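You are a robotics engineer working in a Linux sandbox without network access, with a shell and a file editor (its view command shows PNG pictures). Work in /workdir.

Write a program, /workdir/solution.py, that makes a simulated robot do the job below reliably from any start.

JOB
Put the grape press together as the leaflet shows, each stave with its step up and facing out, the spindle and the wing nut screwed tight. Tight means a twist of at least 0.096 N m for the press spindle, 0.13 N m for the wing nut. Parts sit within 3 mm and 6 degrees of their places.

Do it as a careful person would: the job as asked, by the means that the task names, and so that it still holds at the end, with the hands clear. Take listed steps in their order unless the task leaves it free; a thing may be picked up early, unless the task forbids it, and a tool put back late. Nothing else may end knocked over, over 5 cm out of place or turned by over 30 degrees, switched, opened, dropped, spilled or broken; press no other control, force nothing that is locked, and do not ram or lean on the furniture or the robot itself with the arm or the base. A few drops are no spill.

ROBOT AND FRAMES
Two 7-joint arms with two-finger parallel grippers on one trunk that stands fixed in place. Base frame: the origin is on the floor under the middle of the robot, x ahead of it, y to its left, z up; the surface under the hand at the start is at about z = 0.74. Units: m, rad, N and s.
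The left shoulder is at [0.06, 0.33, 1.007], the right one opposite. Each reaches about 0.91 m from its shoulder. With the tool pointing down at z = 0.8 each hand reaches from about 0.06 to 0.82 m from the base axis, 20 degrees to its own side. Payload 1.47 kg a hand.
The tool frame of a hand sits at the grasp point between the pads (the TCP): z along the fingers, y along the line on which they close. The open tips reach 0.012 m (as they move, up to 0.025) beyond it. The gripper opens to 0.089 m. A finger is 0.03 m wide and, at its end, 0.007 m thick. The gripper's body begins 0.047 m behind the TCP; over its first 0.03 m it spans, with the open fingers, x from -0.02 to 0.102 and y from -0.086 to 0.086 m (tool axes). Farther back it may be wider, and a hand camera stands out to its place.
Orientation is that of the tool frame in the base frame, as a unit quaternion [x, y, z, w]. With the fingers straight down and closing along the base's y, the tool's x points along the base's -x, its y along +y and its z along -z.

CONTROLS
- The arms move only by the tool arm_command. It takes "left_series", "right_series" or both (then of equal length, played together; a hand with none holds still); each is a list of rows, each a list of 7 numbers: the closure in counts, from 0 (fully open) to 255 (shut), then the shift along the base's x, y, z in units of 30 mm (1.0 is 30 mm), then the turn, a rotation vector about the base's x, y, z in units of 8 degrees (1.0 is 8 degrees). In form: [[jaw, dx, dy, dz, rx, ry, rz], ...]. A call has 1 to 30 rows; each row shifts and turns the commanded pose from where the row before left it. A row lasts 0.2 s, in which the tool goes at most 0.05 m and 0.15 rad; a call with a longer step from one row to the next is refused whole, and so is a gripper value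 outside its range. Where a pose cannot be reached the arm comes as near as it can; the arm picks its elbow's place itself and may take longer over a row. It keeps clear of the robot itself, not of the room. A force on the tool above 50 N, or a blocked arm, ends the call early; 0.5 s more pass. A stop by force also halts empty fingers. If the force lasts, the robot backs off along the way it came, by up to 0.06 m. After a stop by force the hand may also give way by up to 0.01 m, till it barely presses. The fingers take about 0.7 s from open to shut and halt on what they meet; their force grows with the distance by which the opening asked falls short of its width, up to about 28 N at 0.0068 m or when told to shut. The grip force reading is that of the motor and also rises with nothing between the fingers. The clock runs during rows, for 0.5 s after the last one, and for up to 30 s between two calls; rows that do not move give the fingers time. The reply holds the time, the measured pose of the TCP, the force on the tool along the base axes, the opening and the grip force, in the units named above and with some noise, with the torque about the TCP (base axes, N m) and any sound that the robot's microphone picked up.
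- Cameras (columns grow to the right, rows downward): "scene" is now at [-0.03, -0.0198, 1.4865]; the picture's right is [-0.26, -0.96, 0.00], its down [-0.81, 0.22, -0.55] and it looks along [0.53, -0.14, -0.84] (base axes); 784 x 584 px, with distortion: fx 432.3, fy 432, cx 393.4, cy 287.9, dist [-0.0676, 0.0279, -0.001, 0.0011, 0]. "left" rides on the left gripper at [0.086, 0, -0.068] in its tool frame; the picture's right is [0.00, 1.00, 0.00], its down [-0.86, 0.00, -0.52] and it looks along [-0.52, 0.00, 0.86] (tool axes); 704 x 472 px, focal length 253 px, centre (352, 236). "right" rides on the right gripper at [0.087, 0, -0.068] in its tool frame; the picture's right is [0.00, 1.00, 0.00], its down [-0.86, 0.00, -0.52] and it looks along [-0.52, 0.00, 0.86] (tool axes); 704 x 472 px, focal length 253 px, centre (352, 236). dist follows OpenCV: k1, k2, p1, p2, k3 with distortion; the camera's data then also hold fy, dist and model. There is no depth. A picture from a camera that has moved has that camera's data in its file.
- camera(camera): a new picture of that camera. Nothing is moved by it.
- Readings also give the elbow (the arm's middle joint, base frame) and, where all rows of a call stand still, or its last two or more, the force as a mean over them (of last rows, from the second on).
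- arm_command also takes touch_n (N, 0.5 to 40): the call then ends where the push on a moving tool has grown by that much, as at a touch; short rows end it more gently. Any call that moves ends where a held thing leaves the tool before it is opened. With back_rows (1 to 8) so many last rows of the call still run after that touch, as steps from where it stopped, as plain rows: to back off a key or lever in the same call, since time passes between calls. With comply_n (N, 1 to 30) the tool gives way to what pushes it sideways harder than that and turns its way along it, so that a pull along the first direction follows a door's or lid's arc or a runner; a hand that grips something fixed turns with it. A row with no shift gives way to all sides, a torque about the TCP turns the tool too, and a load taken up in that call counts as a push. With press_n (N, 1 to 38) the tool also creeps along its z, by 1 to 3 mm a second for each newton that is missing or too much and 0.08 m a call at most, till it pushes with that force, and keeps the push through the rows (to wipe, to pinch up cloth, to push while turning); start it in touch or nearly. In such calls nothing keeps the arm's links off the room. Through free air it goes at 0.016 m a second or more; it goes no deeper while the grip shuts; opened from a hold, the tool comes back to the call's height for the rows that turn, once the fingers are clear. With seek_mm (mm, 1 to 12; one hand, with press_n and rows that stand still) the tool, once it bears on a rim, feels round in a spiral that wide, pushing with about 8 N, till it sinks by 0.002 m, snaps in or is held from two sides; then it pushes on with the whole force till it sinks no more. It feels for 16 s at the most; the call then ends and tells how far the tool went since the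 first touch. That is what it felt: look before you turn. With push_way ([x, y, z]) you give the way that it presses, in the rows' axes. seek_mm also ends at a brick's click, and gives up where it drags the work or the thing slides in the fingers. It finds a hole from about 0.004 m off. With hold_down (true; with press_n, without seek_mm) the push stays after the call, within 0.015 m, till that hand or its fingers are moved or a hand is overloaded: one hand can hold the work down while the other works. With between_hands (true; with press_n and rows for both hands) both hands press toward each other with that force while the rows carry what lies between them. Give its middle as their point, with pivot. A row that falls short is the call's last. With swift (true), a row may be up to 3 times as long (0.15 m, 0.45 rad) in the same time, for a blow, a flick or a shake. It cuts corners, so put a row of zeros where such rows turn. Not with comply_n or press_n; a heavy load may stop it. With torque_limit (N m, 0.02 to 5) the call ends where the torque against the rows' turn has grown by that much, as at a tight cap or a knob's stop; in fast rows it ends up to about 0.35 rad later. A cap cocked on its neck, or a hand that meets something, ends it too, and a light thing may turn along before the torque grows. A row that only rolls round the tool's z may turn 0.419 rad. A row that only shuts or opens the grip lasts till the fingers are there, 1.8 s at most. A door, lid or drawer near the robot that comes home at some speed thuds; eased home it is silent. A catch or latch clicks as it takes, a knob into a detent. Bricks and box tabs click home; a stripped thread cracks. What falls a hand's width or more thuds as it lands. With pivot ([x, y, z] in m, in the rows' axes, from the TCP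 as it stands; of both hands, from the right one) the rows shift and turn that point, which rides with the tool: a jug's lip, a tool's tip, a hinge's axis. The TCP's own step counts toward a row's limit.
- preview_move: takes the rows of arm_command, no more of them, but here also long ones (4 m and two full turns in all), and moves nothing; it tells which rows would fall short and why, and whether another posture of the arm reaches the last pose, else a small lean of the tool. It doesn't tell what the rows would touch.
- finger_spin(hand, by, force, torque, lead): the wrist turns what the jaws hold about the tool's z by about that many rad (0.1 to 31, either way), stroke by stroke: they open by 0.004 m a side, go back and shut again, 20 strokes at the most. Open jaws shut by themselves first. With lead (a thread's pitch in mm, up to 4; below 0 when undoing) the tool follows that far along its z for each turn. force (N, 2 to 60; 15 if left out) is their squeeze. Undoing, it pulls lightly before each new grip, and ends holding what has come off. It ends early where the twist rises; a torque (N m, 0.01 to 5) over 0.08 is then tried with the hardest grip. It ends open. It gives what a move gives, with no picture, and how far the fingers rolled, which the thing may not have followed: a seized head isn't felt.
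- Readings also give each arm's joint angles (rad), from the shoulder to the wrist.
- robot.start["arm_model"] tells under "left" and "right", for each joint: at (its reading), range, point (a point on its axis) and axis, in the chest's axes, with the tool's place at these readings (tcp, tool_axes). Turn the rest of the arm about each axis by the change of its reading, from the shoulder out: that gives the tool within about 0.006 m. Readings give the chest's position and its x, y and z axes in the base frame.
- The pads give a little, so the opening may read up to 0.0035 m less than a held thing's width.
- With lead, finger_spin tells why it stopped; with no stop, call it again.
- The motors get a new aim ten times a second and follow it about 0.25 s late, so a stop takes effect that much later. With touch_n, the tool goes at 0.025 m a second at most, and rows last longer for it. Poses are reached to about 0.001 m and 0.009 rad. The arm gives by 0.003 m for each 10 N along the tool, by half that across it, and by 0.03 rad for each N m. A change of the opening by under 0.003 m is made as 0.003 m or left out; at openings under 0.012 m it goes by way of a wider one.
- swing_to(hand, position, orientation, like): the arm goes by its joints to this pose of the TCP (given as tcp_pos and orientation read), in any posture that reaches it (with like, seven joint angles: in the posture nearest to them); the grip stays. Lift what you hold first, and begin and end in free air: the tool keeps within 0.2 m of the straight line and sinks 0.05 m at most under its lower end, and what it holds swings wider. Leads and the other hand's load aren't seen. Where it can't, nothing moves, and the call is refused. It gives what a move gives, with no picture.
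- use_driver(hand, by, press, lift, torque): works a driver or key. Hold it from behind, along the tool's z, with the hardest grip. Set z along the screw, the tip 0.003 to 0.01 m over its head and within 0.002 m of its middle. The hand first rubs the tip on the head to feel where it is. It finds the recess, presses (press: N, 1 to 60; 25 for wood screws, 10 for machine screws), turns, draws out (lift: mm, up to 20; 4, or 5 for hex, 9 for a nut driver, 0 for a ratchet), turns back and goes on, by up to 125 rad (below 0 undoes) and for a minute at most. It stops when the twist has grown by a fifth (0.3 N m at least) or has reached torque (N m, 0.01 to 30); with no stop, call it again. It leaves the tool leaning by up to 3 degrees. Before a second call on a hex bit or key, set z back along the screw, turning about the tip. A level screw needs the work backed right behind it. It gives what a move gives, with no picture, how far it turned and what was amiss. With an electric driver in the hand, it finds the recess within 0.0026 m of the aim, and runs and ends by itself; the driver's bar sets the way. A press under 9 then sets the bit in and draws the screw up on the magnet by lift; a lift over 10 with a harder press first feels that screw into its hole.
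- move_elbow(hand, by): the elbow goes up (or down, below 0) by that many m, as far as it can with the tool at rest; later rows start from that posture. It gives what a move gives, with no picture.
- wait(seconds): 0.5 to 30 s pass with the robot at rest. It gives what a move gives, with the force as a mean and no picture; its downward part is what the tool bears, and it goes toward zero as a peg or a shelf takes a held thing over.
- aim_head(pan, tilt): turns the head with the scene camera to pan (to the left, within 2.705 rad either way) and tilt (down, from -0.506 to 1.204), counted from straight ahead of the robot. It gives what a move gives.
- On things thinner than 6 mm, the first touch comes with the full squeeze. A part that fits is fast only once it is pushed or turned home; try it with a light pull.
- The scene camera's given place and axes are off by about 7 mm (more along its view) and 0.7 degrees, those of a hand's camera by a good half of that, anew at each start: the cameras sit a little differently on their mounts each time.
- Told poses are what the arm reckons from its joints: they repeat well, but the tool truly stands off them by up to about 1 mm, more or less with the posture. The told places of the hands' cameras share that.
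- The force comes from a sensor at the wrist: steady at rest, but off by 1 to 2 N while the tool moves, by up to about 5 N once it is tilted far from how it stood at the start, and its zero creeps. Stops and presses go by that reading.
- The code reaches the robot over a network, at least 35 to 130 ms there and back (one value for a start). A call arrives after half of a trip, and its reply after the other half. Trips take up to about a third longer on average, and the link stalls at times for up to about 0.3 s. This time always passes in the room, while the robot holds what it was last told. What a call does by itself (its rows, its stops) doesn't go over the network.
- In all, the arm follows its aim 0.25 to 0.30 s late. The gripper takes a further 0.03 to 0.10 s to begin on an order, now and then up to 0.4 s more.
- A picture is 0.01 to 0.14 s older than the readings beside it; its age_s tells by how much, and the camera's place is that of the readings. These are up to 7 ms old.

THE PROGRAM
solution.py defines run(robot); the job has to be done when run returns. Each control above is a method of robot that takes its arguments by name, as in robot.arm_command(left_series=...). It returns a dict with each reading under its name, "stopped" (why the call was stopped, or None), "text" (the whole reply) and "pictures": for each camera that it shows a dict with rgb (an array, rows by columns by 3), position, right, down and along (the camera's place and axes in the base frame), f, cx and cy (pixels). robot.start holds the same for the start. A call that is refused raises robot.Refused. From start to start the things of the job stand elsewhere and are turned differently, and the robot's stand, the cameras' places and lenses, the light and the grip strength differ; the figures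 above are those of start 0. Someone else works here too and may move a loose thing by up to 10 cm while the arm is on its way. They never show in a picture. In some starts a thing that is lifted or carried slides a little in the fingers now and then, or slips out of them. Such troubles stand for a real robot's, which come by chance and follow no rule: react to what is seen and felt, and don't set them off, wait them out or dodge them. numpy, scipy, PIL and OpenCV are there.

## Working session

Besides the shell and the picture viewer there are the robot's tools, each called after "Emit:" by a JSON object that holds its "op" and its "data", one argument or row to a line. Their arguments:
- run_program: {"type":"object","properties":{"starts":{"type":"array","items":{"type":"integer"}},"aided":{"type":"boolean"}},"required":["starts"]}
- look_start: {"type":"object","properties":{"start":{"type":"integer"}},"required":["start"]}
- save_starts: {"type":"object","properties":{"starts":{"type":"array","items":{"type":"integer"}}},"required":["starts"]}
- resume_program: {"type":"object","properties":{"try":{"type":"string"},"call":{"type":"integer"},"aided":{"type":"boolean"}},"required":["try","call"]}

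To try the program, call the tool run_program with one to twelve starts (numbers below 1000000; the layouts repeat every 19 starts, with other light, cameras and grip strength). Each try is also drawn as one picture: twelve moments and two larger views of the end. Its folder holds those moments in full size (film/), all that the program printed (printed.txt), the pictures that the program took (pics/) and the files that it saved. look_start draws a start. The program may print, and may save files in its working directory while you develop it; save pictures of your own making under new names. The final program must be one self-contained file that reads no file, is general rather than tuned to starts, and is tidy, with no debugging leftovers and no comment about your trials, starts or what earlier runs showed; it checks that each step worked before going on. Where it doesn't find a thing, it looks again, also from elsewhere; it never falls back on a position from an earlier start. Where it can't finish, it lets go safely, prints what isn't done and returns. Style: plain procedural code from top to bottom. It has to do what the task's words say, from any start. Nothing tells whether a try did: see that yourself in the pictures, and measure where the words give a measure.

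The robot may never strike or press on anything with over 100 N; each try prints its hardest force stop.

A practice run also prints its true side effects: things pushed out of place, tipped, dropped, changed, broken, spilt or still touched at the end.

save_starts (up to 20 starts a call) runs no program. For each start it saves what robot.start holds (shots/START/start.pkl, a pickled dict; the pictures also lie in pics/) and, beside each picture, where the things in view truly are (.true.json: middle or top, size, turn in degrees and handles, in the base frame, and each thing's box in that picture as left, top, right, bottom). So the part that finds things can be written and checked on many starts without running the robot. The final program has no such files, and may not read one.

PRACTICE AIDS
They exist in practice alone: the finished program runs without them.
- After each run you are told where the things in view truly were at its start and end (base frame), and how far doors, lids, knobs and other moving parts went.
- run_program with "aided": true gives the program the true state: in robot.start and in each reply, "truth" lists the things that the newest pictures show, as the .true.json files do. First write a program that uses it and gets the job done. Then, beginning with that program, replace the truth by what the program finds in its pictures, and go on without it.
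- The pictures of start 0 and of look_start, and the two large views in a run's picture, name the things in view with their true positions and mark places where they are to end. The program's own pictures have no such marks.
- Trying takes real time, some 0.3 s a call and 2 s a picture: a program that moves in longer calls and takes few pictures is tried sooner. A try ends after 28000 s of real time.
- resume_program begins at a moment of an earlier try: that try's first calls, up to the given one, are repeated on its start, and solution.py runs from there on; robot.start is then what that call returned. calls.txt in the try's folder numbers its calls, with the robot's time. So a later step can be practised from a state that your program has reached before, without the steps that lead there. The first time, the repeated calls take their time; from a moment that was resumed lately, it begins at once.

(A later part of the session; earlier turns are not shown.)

```bash
cd /workdir && python3 dev/ends.py 055 && for d in runs/055_*; do echo "== $d"; cat $d/printed.txt; done; ls runs/055_start214; cat dev/ends.py
```

```text
== runs/055_start206
== runs/055_start207
A setback with the drain disc: the drain disc is stuck.
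A setback with the first block: the block slipped out of the fingers.
== runs/055_start208
A setback with the pressing plate: the pressing plate slipped out of the fingers.
A setback with the pressing plate: the fingers missed the pressing plate.
A setback with the wing nut: the wing nut slipped out of the fingers.
== runs/055_start209
A setback with the top hoop: the top hoop slipped out of the fingers.
== runs/055_start210
== runs/055_start211
== runs/055_start212
== runs/055_start213
== runs/055_start214
A setback with the spindle: the thread of the spindle didn't catch.
A setback with the spindle: the fingers missed the spindle.
A setback with the spindle: the fingers missed the spindle.
== runs/055_start215
A setback with the pocket hoop: the pocket hoop slipped out of the fingers.
A setback with the front staves: the stave slipped out of the fingers.
calls.txt
film
film.png
pics
printed.txt
solution.py
import cv2,glob,sys,numpy as np,re
ims=[]
for r in sorted(glob.glob(f'/workdir/runs/{sys.argv[1]}_start*')):
    im=cv2.imread(sorted(glob.glob(r+'/film/*'))[-1])
    ims.append(cv2.putText(im[60:340,150:490].copy(),r.split('start')[1],(5,20),0,0.7,(0,0,255),2))
while len(ims)%4: ims.append(ims[0]*0)
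cv2.imwrite('/workdir/pics/m.png',np.vstack([np.hstack(ims[i:i+4]) for i in range(0,len(ims),4)]))
```

View /workdir/pics/m.png

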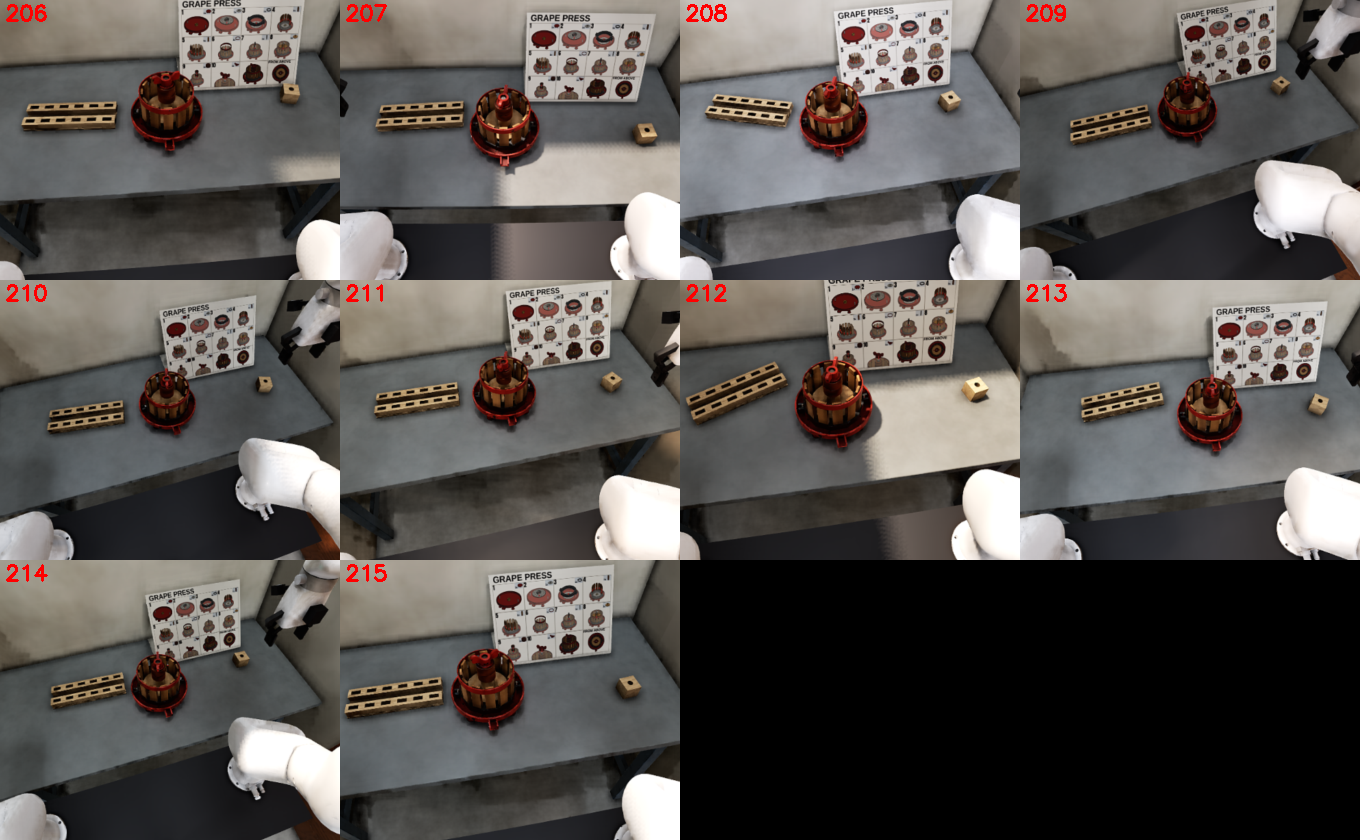

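```bash
cd /workdir && head -c 1500 runs/055_start214/calls.txt; echo; echo ...; grep -n "finger_spin" runs/055_start214/calls.txt | cut -c1-260; echo; for d in runs/055_*; do echo "$d $(grep -ci 'thud' $d/calls.txt)"; done; ls runs/055_start214/pics | head -80
```

```text
1 3.7 s swing_to
2 8.2 s swing_to
3 9.4 s wait
4 9.5 s camera
5 12.0 s swing_to
6 13.2 s wait
7 13.3 s camera
8 16.6 s swing_to
9 17.8 s wait
10 18.0 s camera
11 19.6 s swing_to
12 20.8 s wait
13 20.9 s camera
14 22.5 s swing_to
15 23.7 s wait
16 23.8 s camera
17 26.6 s swing_to
18 27.8 s arm_command
19 27.9 s camera
20 29.3 s arm_command
21 31.8 s swing_to
22 33.0 s wait
23 33.2 s camera
24 34.9 s swing_to
25 36.2 s arm_command
26 36.3 s camera
27 37.7 s arm_command
28 39.1 s swing_to
29 40.3 s wait
30 40.4 s camera
31 44.6 s swing_to
32 47.7 s swing_to
33 48.9 s wait
34 49.1 s camera
35 53.1 s swing_to
36 54.3 s wait
37 54.5 s camera
38 56.1 s swing_to
39 57.3 s wait
40 57.4 s camera
41 59.0 s swing_to
42 60.3 s wait
43 60.4 s camera
44 63.1 s swing_to
45 64.3 s arm_command
46 64.4 s camera
47 65.9 s arm_command
48 68.3 s swing_to
49 69.5 s wait
50 69.6 s camera
51 71.2 s swing_to
52 72.4 s arm_command
53 72.6 s camera
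54 73.9 s arm_command
55 75.3 s swing_to
56 76.5 s wait
57 76.6 s camera
58 80.7 s swing_to
59 82.0 s wait
60 82.1 s camera
61 113.6 s swing_to
62 115.0 s swing_to
63 116.2 s wait
64 116.3 s camera
65 138.9 s swing_to
66 141.4 s arm_command
67 143.0 s arm_command
68 143.1 s camera
69 145.6 s arm_command
70 148.1 s arm_command
71 149.9 s arm_command
72 151.5 s arm_command
73 153.2 s arm_command
74 155.4 s arm_command
75 158.4 s swing_to
76 161.6 s arm_command
77 161.7 s camera
78 164.9 s arm_command
79 166.2 s arm_command
80 169.5 s arm_command
81 171.0 s arm_
...

runs/055_start206 0
runs/055_start207 0
runs/055_start208 0
runs/055_start209 0
runs/055_start210 0
runs/055_start211 0
runs/055_start212 0
runs/055_start213 0
runs/055_start214 0
runs/055_start215 0
000_left.json
000_left.png
000_right.json
000_right.png
000_scene.json
000_scene.png
005_right.json
005_right.png
009_right.json
009_right.png
012_right.json
012_right.png
016_right.json
016_right.png
019_right.json
019_right.png
023_right.json
023_right.png
028_right.json
028_right.png
031_right.json
031_right.png
036_right.json
036_right.png
041_left.json
041_left.png
045_left.json
045_left.png
048_left.json
048_left.png
052_left.json
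052_left.png
056_left.json
056_left.png
061_left.json
061_left.png
064_left.json
064_left.png
069_left.json
069_left.png
073_left.json
073_left.png
078_right.json
078_right.png
083_right.json
083_right.png
094_right.json
094_right.png
1000_left.json
1000_left.png
1005_left.json
1005_left.png
1014_left.json
1014_left.png
1022_left.json
1022_left.png
1027_right.json
1027_right.png
1036_right.json
1036_right.png
1106_right.json
1106_right.png
1109_right.json
1109_right.png
1112_right.json
1112_right.png
117_right.json
117_right.png
123_right.json
123_right.png
133_right.json
133_right.png
143_right.json
143_right.png
148_right.json
148_right.png
159_right.json
159_right.png
170_right.json
170_right.png
```

View /workdir/runs/055_start214/film.png

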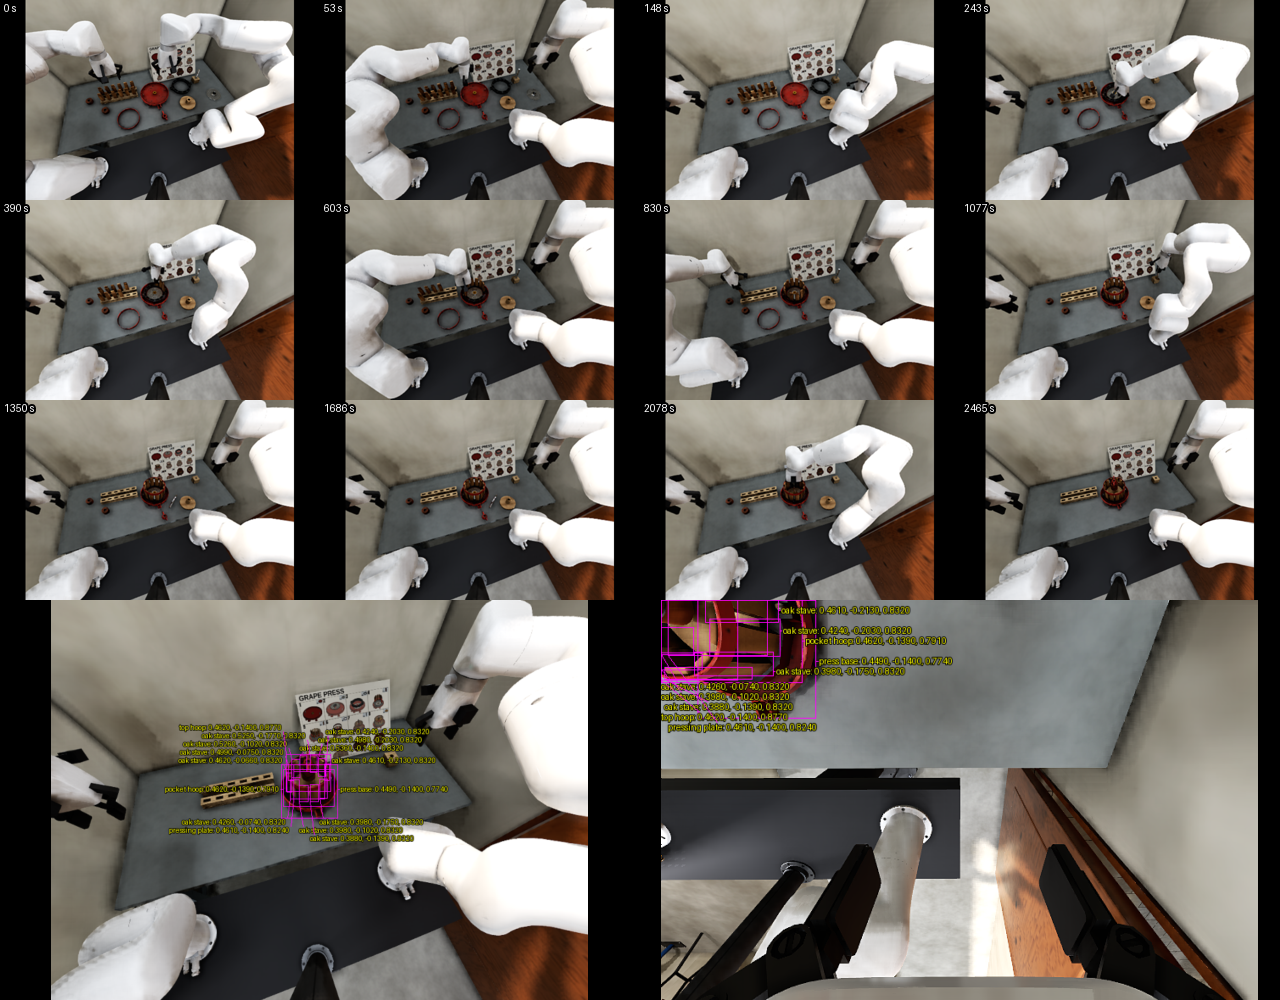

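```bash
cd /workdir && grep -n "^def " solution.py | wc -l && grep -n "def caught" -A75 solution.py | head -220
```

```text
146
1396:def caught(hand):
1397-    """Tells by a light pull whether the thread holds the part. If not, the part is turned back and set on again."""
1398-    level = tool(hand)[2, 3]
1399-    sink(hand, level)
1400-    rise(hand, 0.006, step=0.001, touch_n=5)
1401-    if tool(hand)[2, 3] < level + 0.003:
1402-        sink(hand, level)
1403-        return True
1404-    turn(hand, -180)
1405-    sink(hand, level - 0.003, step=0.001, touch_n=4)
1406-    return False
1407-
1408-
1409-def screw_down(hand, way, tight, opening):
1410-    """Screws the held part down by about that way, till the twist is tight. The jaws open so wide to turn back."""
1411-    part, idle, vain = state[hand]["load"]["part"], [], 0
1412-    for count in range(int(2 * way / PITCH) + 10):
1413-        idle.append(reading(hand, "ft_torque")[2])
1414-        set_jaws(hand, 0)
1415-        if stroke(hand, np.median(idle) + tight):
1416-            if abs((count - vain) * PITCH / 2 - way) > 0.004:
1417-                raise Trouble(f"the {part['name']} gets tight at the wrong height")
1418-            return
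1419-        if state[hand]["load"] and not caught(hand):
1420-            vain += 1
1421-            if vain == 3:
1422-                raise Trouble(f"the thread of the {part['name']} didn't catch")
1423-            continue
1424-        state[hand]["load"] = None
1425-        set_jaws(hand, opening)
1426-        play(hand, [[0, 0, 0, 0, 0, np.pi / 8]] * 8)
1427-    raise Trouble(f"the {part['name']} doesn't get tight")
1428-
1429-
1430-def empty_stand():
1431-    for thing in notes_on(STAND):
1432-        thing["part"] = EMPTY_STAND
1433-    for thing in notes_on(SPINDLE):
1434-        forget(thing)
1435-
1436-
1437-def screw_in_spindle():
1438-    if state["misses"] >= 2:
1439-        empty_stand()
1440-    seats = seats_at(0.056)
1441-    hand, _ = fetch(SPINDLE, seats) if notes_on(EMPTY_STAND) else fetch(STAND, seats, SPINDLE, IN_STAND, 0.04)
1442-    seat = best_seat(hand, state[hand]["load"]["held"], seats, turn=120)[1]
1443-    bring(hand, seat, 0.03)
1444-    set_in(hand, goal_for(hand, seat), 0, 0.001)
1445-    screw_down(hand, 0.010, 0.14, 0.03)
1446-    empty_stand()
1447-    let_go(hand)
1448-    state["built"].append((SPINDLE, pose_of((0, 0, 0.046))))
1449-
1450-
1451-def screw_on_nut():
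1452-    seats = seats_at(0.1795)
1453-    hand, nut = fetch(NUT, seats)
1454-    seat = best_seat(hand, state[hand]["load"]["held"], seats, turn=120)[1]
1455-    bring(hand, seat, 0.0068)
1456-    touch_down(hand, goal_for(hand, seat @ pose_of((0.005, 0, 0.0068))))
1457-    set_in(hand, goal_for(hand, seat), 0.0068, 0.002, doubt=0.0014)
1458-    screw_down(hand, 0.012, 0.23, FULL_OPENING)
1459-    forget(nut)
1460-    let_go(hand)
1461-    state["built"].append((NUT, pose_of((0, 0, 0.1686))))
1462-
1463-
1464-# ---------------------------------------------------------------- the job
1465-
1466-def centre_top_hoop():
1467-    """Checks the top hoop, which can sway with the staves. Where it stands off the middle, shut fingers push it in."""
1468-    views = views_round(state["press"], state["last"])
1469-    base, _ = fit(views, BASE, state[state["last"]]["press"], LYING, solids_about(), reaches=(4, 3, 2, 1.5))
1470-    hoop, seen = max((fit(views, TOP_HOOP, best_near(view, TOP_HOOP, shifted(base, z=0.1262), 0.008), LYING)
1471-                      for view in views), key=lambda found: found[1])
```

```bash
cd /workdir && awk '$2>1040 && $2<1400' runs/055_start214/calls.txt | tr '\n' ';' | cut -c1-6000; echo; ls runs/055_start214/pics/*.png | sed 's/.*\///' | sort -n | tr '\n' ' '; echo; grep -n "def set_aside" -A45 solution.py; grep -n "def attempt" -A45 solution.py
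```

```text
502 1041.5 s arm_command;503 1042.7 s arm_command;504 1045.3 s arm_command;505 1046.8 s arm_command;506 1048.0 s arm_command;507 1050.6 s arm_command;508 1052.1 s arm_command;509 1053.3 s arm_command;510 1055.9 s arm_command;511 1057.3 s arm_command;512 1058.5 s arm_command;513 1061.2 s arm_command;514 1062.6 s arm_command;515 1064.0 s arm_command;516 1066.6 s arm_command;517 1068.0 s arm_command;518 1069.4 s arm_command;519 1072.0 s arm_command;520 1073.5 s arm_command;521 1074.9 s arm_command;522 1077.5 s arm_command;523 1078.9 s arm_command;524 1080.3 s arm_command;525 1083.0 s arm_command;526 1084.4 s arm_command;527 1085.9 s arm_command;528 1088.4 s arm_command;529 1089.9 s arm_command;530 1091.3 s arm_command;531 1093.8 s arm_command;532 1095.3 s arm_command;533 1096.7 s arm_command;534 1099.3 s arm_command;535 1100.7 s arm_command;536 1102.2 s arm_command;537 1104.7 s arm_command;538 1106.2 s arm_command;539 1107.4 s arm_command;540 1110.0 s arm_command;541 1111.4 s arm_command;542 1112.8 s arm_command;543 1115.4 s arm_command;544 1116.9 s arm_command;545 1118.1 s arm_command;546 1120.7 s arm_command;547 1122.1 s arm_command;548 1123.5 s arm_command;549 1126.2 s arm_command;550 1127.6 s arm_command;551 1129.0 s arm_command;552 1131.5 s arm_command;553 1133.0 s arm_command;554 1134.4 s arm_command;555 1137.0 s arm_command;556 1138.4 s arm_command;557 1139.8 s arm_command;558 1142.5 s arm_command;559 1144.1 s arm_command;560 1145.6 s arm_command;561 1148.1 s arm_command;562 1149.6 s arm_command;563 1150.8 s arm_command;564 1153.3 s arm_command;565 1154.8 s arm_command;566 1156.4 s arm_command;567 1159.0 s arm_command;568 1160.5 s arm_command;569 1162.1 s arm_command;570 1164.8 s arm_command;571 1166.2 s arm_command;572 1167.4 s arm_command;573 1170.0 s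 arm_command;574 1171.5 s arm_command;575 1172.9 s arm_command;576 1175.6 s arm_command;577 1177.0 s arm_command;578 1178.7 s arm_command;579 1181.2 s arm_command;580 1182.7 s arm_command;581 1184.1 s arm_command;582 1186.6 s arm_command;583 1188.1 s arm_command;584 1189.9 s arm_command;585 1192.6 s arm_command;586 1194.1 s arm_command;587 1195.7 s arm_command;588 1198.3 s arm_command;589 1199.8 s arm_command;590 1201.0 s arm_command;591 1203.7 s arm_command;592 1205.2 s arm_command;593 1206.8 s arm_command;594 1209.3 s arm_command;595 1210.8 s arm_command;596 1212.4 s arm_command;597 1215.0 s arm_command;598 1216.5 s arm_command;599 1218.1 s arm_command;600 1220.9 s arm_command;601 1222.3 s arm_command;602 1223.6 s arm_command;603 1226.3 s arm_command;604 1227.8 s arm_command;605 1229.4 s arm_command;606 1232.2 s arm_command;607 1233.6 s arm_command;608 1235.2 s arm_command;609 1237.8 s arm_command;610 1239.3 s arm_command;611 1240.9 s arm_command;612 1243.5 s arm_command;613 1247.6 s arm_command;614 1249.2 s swing_to;615 1252.8 s arm_command;616 1255.4 s arm_command;617 1256.7 s arm_command;618 1259.8 s arm_command;619 1261.1 s arm_command;620 1262.5 s arm_command;621 1264.1 s arm_command;622 1265.9 s arm_command;623 1267.5 s swing_to;624 1269.0 s arm_command;625 1270.4 s arm_command;626 1270.5 s camera;627 1273.1 s arm_command;628 1275.6 s arm_command;629 1277.4 s arm_command;630 1279.0 s arm_command;631 1280.5 s arm_command;632 1282.1 s arm_command;633 1283.9 s arm_command;634 1284.7 s swing_to;635 1286.2 s arm_command;636 1287.8 s arm_command;637 1287.9 s camera;638 1290.5 s arm_command;639 1292.9 s arm_command;640 1294.8 s arm_command;641 1296.4 s arm_command;642 1297.8 s arm_command;643 1299.5 s arm_command;644 1301.1 s arm_command;645 1303.7 s swing_to;646 1306.7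 s swing_to;647 1308.5 s arm_command;648 1308.6 s camera;649 1311.6 s swing_to;650 1312.9 s arm_command;651 1313.0 s camera;652 1316.0 s swing_to;653 1317.2 s arm_command;654 1317.3 s camera;655 1350.4 s swing_to;656 1354.0 s swing_to;657 1355.8 s arm_command;658 1355.9 s camera;659 1358.9 s swing_to;660 1360.2 s arm_command;661 1360.3 s camera;662 1363.3 s swing_to;663 1364.5 s arm_command;664 1364.6 s camera;665 1385.6 s swing_to;666 1386.8 s arm_command;667 1386.9 s camera;668 1390.0 s swing_to;669 1391.2 s arm_command;670 1391.3 s camera;671 1394.3 s swing_to;672 1395.5 s arm_command;673 1395.6 s camera;

000_left.png 000_right.png 000_scene.png 005_right.png 009_right.png 012_right.png 016_right.png 019_right.png 023_right.png 028_right.png 031_right.png 036_right.png 041_left.png 045_left.png 048_left.png 052_left.png 056_left.png 061_left.png 064_left.png 069_left.png 073_left.png 078_right.png 083_right.png 094_right.png 117_right.png 123_right.png 133_right.png 143_right.png 148_right.png 159_right.png 170_right.png 174_right.png 184_right.png 195_right.png 200_right.png 210_right.png 221_right.png 225_right.png 235_right.png 246_right.png 250_right.png 260_right.png 271_right.png 276_left.png 286_left.png 309_left.png 314_left.png 323_left.png 340_left.png 345_right.png 355_right.png 366_right.png 371_left.png 380_left.png 394_left.png 398_left.png 408_left.png 418_left.png 422_left.png 432_left.png 442_left.png 446_left.png 456_left.png 485_left.png 489_left.png 499_left.png 507_left.png 512_right.png 521_right.png 680_right.png 691_right.png 702_left.png 705_left.png 708_left.png 713_right.png 716_right.png 719_right.png 722_right.png 725_right.png 728_right.png 732_right.png 735_right.png 738_right.png 741_right.png 744_right.png 747_right.png 751_right.png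 754_right.png 757_right.png 761_left.png 764_left.png 767_left.png 770_left.png 774_left.png 777_left.png 781_right.png 784_right.png 787_right.png 790_right.png 793_right.png 796_right.png 801_left.png 804_left.png 807_left.png 810_left.png 813_left.png 816_left.png 820_right.png 823_right.png 827_right.png 830_right.png 833_right.png 836_right.png 857_right.png 860_right.png 863_right.png 866_right.png 869_right.png 872_right.png 894_right.png 903_right.png 959_right.png 968_right.png 976_right.png 982_left.png 992_left.png 1000_left.png 1005_left.png 1014_left.png 1022_left.png 1027_right.png 1036_right.png 1106_right.png 1109_right.png 1112_right.png 
1240:def set_aside(part, pose):
1241-    """Stands a fallen part in a clear place, or first lays it where there is room for that. Gives its new pose."""
1242-    usual = [grip_pose(part, grip) for grip in part["grips"]]
1243-    if pose[2, 2] > 0.7:
1244-        ways = [(0, np.eye(4), [grip, *usual[:2]]) for grip in usual]
1245-    else:
1246-        lie = min(part["lies"], key=lambda lie: (pose @ lie["turn"])[2, 0])
1247-        part, back = dict(part, width=lie["width"]), inverse(lie["turn"])
1248-        raising, *others = (lie["turn"] @ grip_pose(part, grip) for grip in lie["grips"])
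1249-        standing = pose_of((0, 0, lie["radius"] * np.sin(np.radians(lie["slant"]))), pitch=lie["slant"]) @ back
1250-        lying = pose_of((-height_of(part) / 2, 0, lie["radius"]), pitch=90) @ back
1251-        ways = [(0.2, standing, [raising, *usual[:2]])]
1252-        ways += [(-2 * abs(grip[2, 3] - height_of(part) / 2) - tilt_of(pose @ grip) / 300, lying, [grip, raising])
1253-                 for grip in others]
1254-    opening = min(FULL_OPENING, part["width"] + 0.014)
1255-    worth, hand, rest, grips = max(
1256-        ((gain + ease(hand, pose @ grips[0]) + room(pose @ grips[0], hand_points(opening))
1257-          + CHANCE.uniform(0, 0.4 * state["misses"]), hand, rest, grips)
1258-         for hand in HANDS for gain, rest, grips in ways), key=lambda choice: choice[0])
1259-    if worth == -np.inf:
1260-        raise Missing(f"the {part['name']} lies out of reach")
1261-    spot = clear_spot(hand, part, rest, grips)
1262-    travel(hand, aloft(hand, shifted(pose @ grips[0], z=0.1)))
1263-    set_jaws(hand, opening)
1264-    grasp(hand, dict(part, berth=0.06), pose, grips[0])
1265-    put_down(hand, spot, 0)
1266-    let_go(hand)
1267-    return spot
1268-
1269-
1270-def on_its_foot(pose):
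1271-    return pose[2, 2] > 0.98 and pose[2, 3] < 0.7435
1272-
1273-
1274-def recover(part):
1275-    """Finds a part that has fallen, handles it till it stands on the table, and notes it there."""
1276-    for _ in range(4):
1277-        pose = find_fallen(part)
1278-        if not on_its_foot(pose):
1279-            pose = state["lost"] = set_aside(part, pose)
1280-        if on_its_foot(pose):
1281-            state["loose"].append(dict(part=part, pose=pose))
1282-            return
1283-
1284-# ---------------------------------------------------------------- the staves
1285-
23:def attempt(step, *arguments):
24-    """Runs a step. Gives what went wrong, or None."""
25-    try:
26-        step(*arguments)
27-    except (Trouble, robot.Refused) as trouble:
28-        return trouble
29-    return None
30-
31-
32-# ---------------------------------------------------------------- poses
33-
34-def pose_of(place=(0, 0, 0), yaw=0.0, pitch=0.0, roll=0.0):
35-    pose = np.eye(4)
36-    pose[:3, :3] = Rotation.from_euler("ZYX", [yaw, pitch, roll], degrees=True).as_matrix()
37-    pose[:3, 3] = place
38-    return pose
39-
40-
41-def nudge(step):
42-    """The pose for a shift and a rotation vector, six numbers in all."""
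43-    pose = pose_of(step[:3])
44-    pose[:3, :3] = Rotation.from_rotvec(step[3:]).as_matrix()
45-    return pose
46-
47-
48-def shifted(pose, x=0.0, y=0.0, z=0.0):
49-    return pose_of((x, y, z)) @ pose
50-
51-
52-def aim(place, facing, lean=0.0):
53-    """A tool pose with the fingers down and the camera toward facing; with lean the fingers point that way too."""
54-    return pose_of(place, facing, -lean) @ np.diag([1, -1, -1, 1])
55-
56-
57-def carry(pose, points):
58-    return np.asarray(points, float) @ pose[:3, :3].T + pose[:3, 3]
59-
60-
61-def inverse(pose):
62-    return np.linalg.inv(pose)
63-
64-
65-def yaw_of(pose):
66-    return np.degrees(np.arctan2(pose[1, 0], pose[0, 0]))
67-
68-
```

```bash
cd /workdir && python3 - <<'E'
import cv2,numpy as np
r='runs/055_start214/pics/'
names=['512_right','521_right','680_right','691_right','702_left','713_right']
ims=[cv2.putText(cv2.imread(r+n+'.png'),n,(5,25),0,0.8,(0,0,255),2) for n in names]
cv2.imwrite('pics/m.png',np.vstack([np.hstack(ims[i:i+2]) for i in range(0,6,2)]))
E
awk '$2>940 && $2<1045' runs/055_start214/calls.txt | tr '\n' ';' ; echo; sed -n 1,22p solution.py; sed -n 1466,1544p solution.py; grep -n "def stroke" -B2 -A22 solution.py; grep -n "def put_back" -A30 solution.py;  grep -n "def put_down" -A22 solution.py
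```

```text
457 940.9 s arm_command;458 942.3 s arm_command;459 942.4 s camera;460 945.6 s swing_to;461 948.2 s swing_to;462 949.6 s arm_command;463 951.0 s arm_command;464 951.2 s camera;465 953.7 s arm_command;466 956.2 s arm_command;467 958.0 s arm_command;468 959.6 s arm_command;469 962.3 s arm_command;470 964.3 s arm_command;471 966.9 s swing_to;472 970.1 s arm_command;473 970.2 s camera;474 975.5 s arm_command;475 976.8 s arm_command;476 980.1 s arm_command;477 981.4 s arm_command;478 982.6 s arm_command;479 986.0 s arm_command;480 987.3 s arm_command;481 989.7 s arm_command;482 993.1 s arm_command;483 996.0 s arm_command;484 997.2 s arm_command;485 1000.7 s arm_command;486 1001.9 s arm_command;487 1004.3 s arm_command;488 1007.8 s arm_command;489 1010.7 s arm_command;490 1011.9 s arm_command;491 1015.4 s arm_command;492 1016.6 s arm_command;493 1019.0 s arm_command;494 1022.5 s arm_command;495 1025.3 s arm_command;496 1027.5 s arm_command;497 1029.2 s swing_to;498 1032.3 s arm_command;499 1034.9 s arm_command;500 1036.2 s arm_command;501 1040.0 s arm_command;502 1041.5 s arm_command;503 1042.7 s arm_command;
"""Puts the grape press together in the order of its leaflet.

Parts are found by fitting their edges in the pictures of the hand cameras, and are set in by feel.
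Lengths are in metres and angles in degrees. A pose is a 4 x 4 matrix in the base frame; a part's own
frame lies in the middle of its underside, with z up.
"""
import cv2
import numpy as np
from scipy.spatial.transform import Rotation

robot = None
state = {}


class Trouble(Exception):
    """A step went wrong."""


class Missing(Trouble):
    """A fallen part isn't to be had."""


def centre_top_hoop():
    """Checks the top hoop, which can sway with the staves. Where it stands off the middle, shut fingers push it in."""
    views = views_round(state["press"], state["last"])
    base, _ = fit(views, BASE, state[state["last"]]["press"], LYING, solids_about(), reaches=(4, 3, 2, 1.5))
    hoop, seen = max((fit(views, TOP_HOOP, best_near(view, TOP_HOOP, shifted(base, z=0.1262), 0.008), LYING)
                      for view in views), key=lambda found: found[1])
    if seen < 0.4:
        raise Trouble("the top hoop isn't seen in its seat")
    if apart(hoop, base) < 0.002:
        return
    way = np.degrees(np.arctan2(*(hoop - base)[1::-1, 3]))
    goal = aim(base[:3, 3] + 0.107 * heading(way) + [0, 0, 0.157], way)
    hand = min(HANDS, key=lambda hand: stretch(hand, goal) + (abs(wrist_turn(hand, goal)) > 155))
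    set_jaws(hand, 0)
    travel(hand, goal)
    beside = state[hand]["aim"]
    move(hand, shifted(beside, *-0.012 * heading(way)), step=0.002, touch_n=8)
    move(hand, beside)
    raise Trouble("the top hoop stands off the middle")


def get_ready():
    """Finds the base, calibrates both hand cameras on it and looks where the parts lie."""
    state.update(loose=[], built=[], press=find_base())
    state["lost"] = state["press"]
    if not (calibrate("right") and calibrate("left")):
        raise Trouble("the press base wasn't seen clearly")
    state["built"].append((BASE, np.eye(4)))
    survey([state["rack"], TOP_HOOP, BLOCK, BLOCK], "left")
    survey([POCKET_HOOP, PLATE, DISC, STAND, NUT], "right")


STEPS = [
    ("the search for the parts", get_ready, ()),
    ("the drain disc", put_on, (DISC, seats_at(0.04), 0.016, 0.001)),
    ("the pocket hoop", put_on, (POCKET_HOOP, seats_at(0.04, (0, 180)), 0.0295, 0.0012)),
    *[("the back staves", fill_pocket, (angle, 90)) for angle in (-90, -60, -30, 0, 30, 60, 90)],
    *[("the front staves", fill_pocket, (angle, 120)) for angle in (-120, -150, 180, 150, 120)],
    ("the top hoop", put_on, (TOP_HOOP, seats_at(0.1262), 0.0188, 0.0015, 0.0105)),
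    ("the spindle", screw_in_spindle, ()),
    ("the pressing plate", put_on, (PLATE, seats_at(0.056), 0.1303, 0.002, 0.024)),
    ("the first block", put_on, (BLOCK, seats_at(0.112), 0.0743, 0.002)),
    ("the second block", put_on, (BLOCK, seats_at(0.1403), 0.046, 0.002)),
    ("the wing nut", screw_on_nut, ()),
    ("the check of the top hoop", centre_top_hoop, ()),
]


def begin():
    start = state["reading"] = robot.start
    slots = list(range(len(SLOTS)))
    state.update(loose=[], built=[], misses=0, slots=slots, rack=rack_with(slots))
    state["chest"] = pose_of(start["chest position"])
    for hand in HANDS:
        model = start["arm_model"][hand]
        state[hand] = dict(model=model, shoulder=carry(state["chest"], model["point"][0]), aim=tool(hand), jaw=0,
                           camera=inverse(tool(hand)) @ told_camera(start["pictures"][hand]), mount=np.zeros(6),
                           table=0.74, load=None, due=None, settled=True)


def run(the_robot):
    global robot
    robot = the_robot
    begin()
    for number, (title, step, arguments) in enumerate(STEPS):
        patience = 8
        while patience > 0:
            fault = attempt(step, *arguments)
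            if not fault:
                break
            print(f"A setback with {title}: {fault}.")
            patience -= 4 if isinstance(fault, Missing) else 1
            for hand in HANDS:
                attempt(free_hand, hand)
        else:
            print(f"Not done, because {fault}: {', '.join(dict.fromkeys(name for name, _, _ in STEPS[number:]))}.")
            break
    for hand in HANDS:
        attempt(travel, hand, PARKS[hand])
1381-
1382-
1383:def stroke(hand, limit):
1384-    """Screws by half a turn, the last of it in small steps. Tells whether the twist has reached the limit."""
1385-    end, twists = yaw_of(state[hand]["aim"]) - 180, [-1.0, -1.0, -1.0]
1386-    turn(hand, 180, torque_limit=0.08)
1387-    while np.mean(sorted(twists)[-3:]) < limit:
1388-        rest = wrap(yaw_of(state[hand]["aim"]) - end - 90) + 90
1389-        if rest < 0.5:
1390-            return False
1391-        turn(hand, min(rest, 4))
1392-        twists.append(reading(hand, "ft_torque")[2])
1393-    return True
1394-
1395-
1396-def caught(hand):
1397-    """Tells by a light pull whether the thread holds the part. If not, the part is turned back and set on again."""
1398-    level = tool(hand)[2, 3]
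1399-    sink(hand, level)
1400-    rise(hand, 0.006, step=0.001, touch_n=5)
1401-    if tool(hand)[2, 3] < level + 0.003:
1402-        sink(hand, level)
1403-        return True
1404-    turn(hand, -180)
1405-    sink(hand, level - 0.003, step=0.001, touch_n=4)
1088:def put_down(hand, pose, depth):
1089-    goal = pose @ inverse(state[hand]["load"]["held"])
1090-    travel(hand, shifted(goal, z=depth + 0.03))
1091-    set_in(hand, goal, depth, 0.0012)
1092-
1093-
1094-def clear_spot(hand, part, rest, grips):
1095-    """The best pose for the part to rest so on the hand's side of the press, with room for each of these grips."""
1096-    side, press = 1 if hand == "left" else -1, levelled(hand, state["press"])[:3, 3]
1097-    places = press + [(x, side * y, 0) for x in np.arange(-0.13, 0.04, 0.04) for y in np.arange(0.17, 0.5, 0.04)]
1098-    points = np.vstack([part["sparse"][:, :3], *(carry(grip, hand_points(part["width"] + 0.02)) for grip in grips)])
1099-    return max((pose_of(place, turn) @ rest for place in places for turn in ROUND),
1100-               key=lambda spot: sum(ease(hand, spot @ grip) for grip in grips) + room(spot, points))
1101-
1102-
1103-def free_hand(hand):
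1104-    """Puts what the hand holds back, or else aside, and opens it. A part that has left it may be in its seat."""
1105-    load, due = state[hand]["load"], state[hand]["due"]
1106-    near = due and apart(tool(hand), state["press"]) < 0.13
1107-    state[hand]["due"] = None
1108-    if load and attempt(put_down, hand, load["home"], load["depth"]) and state[hand]["load"]:
1109-        put_down(hand, clear_spot(hand, load["part"], np.eye(4), [inverse(load["held"])]), 0)
1110-    if state[hand]["jaw"] == 255:
```

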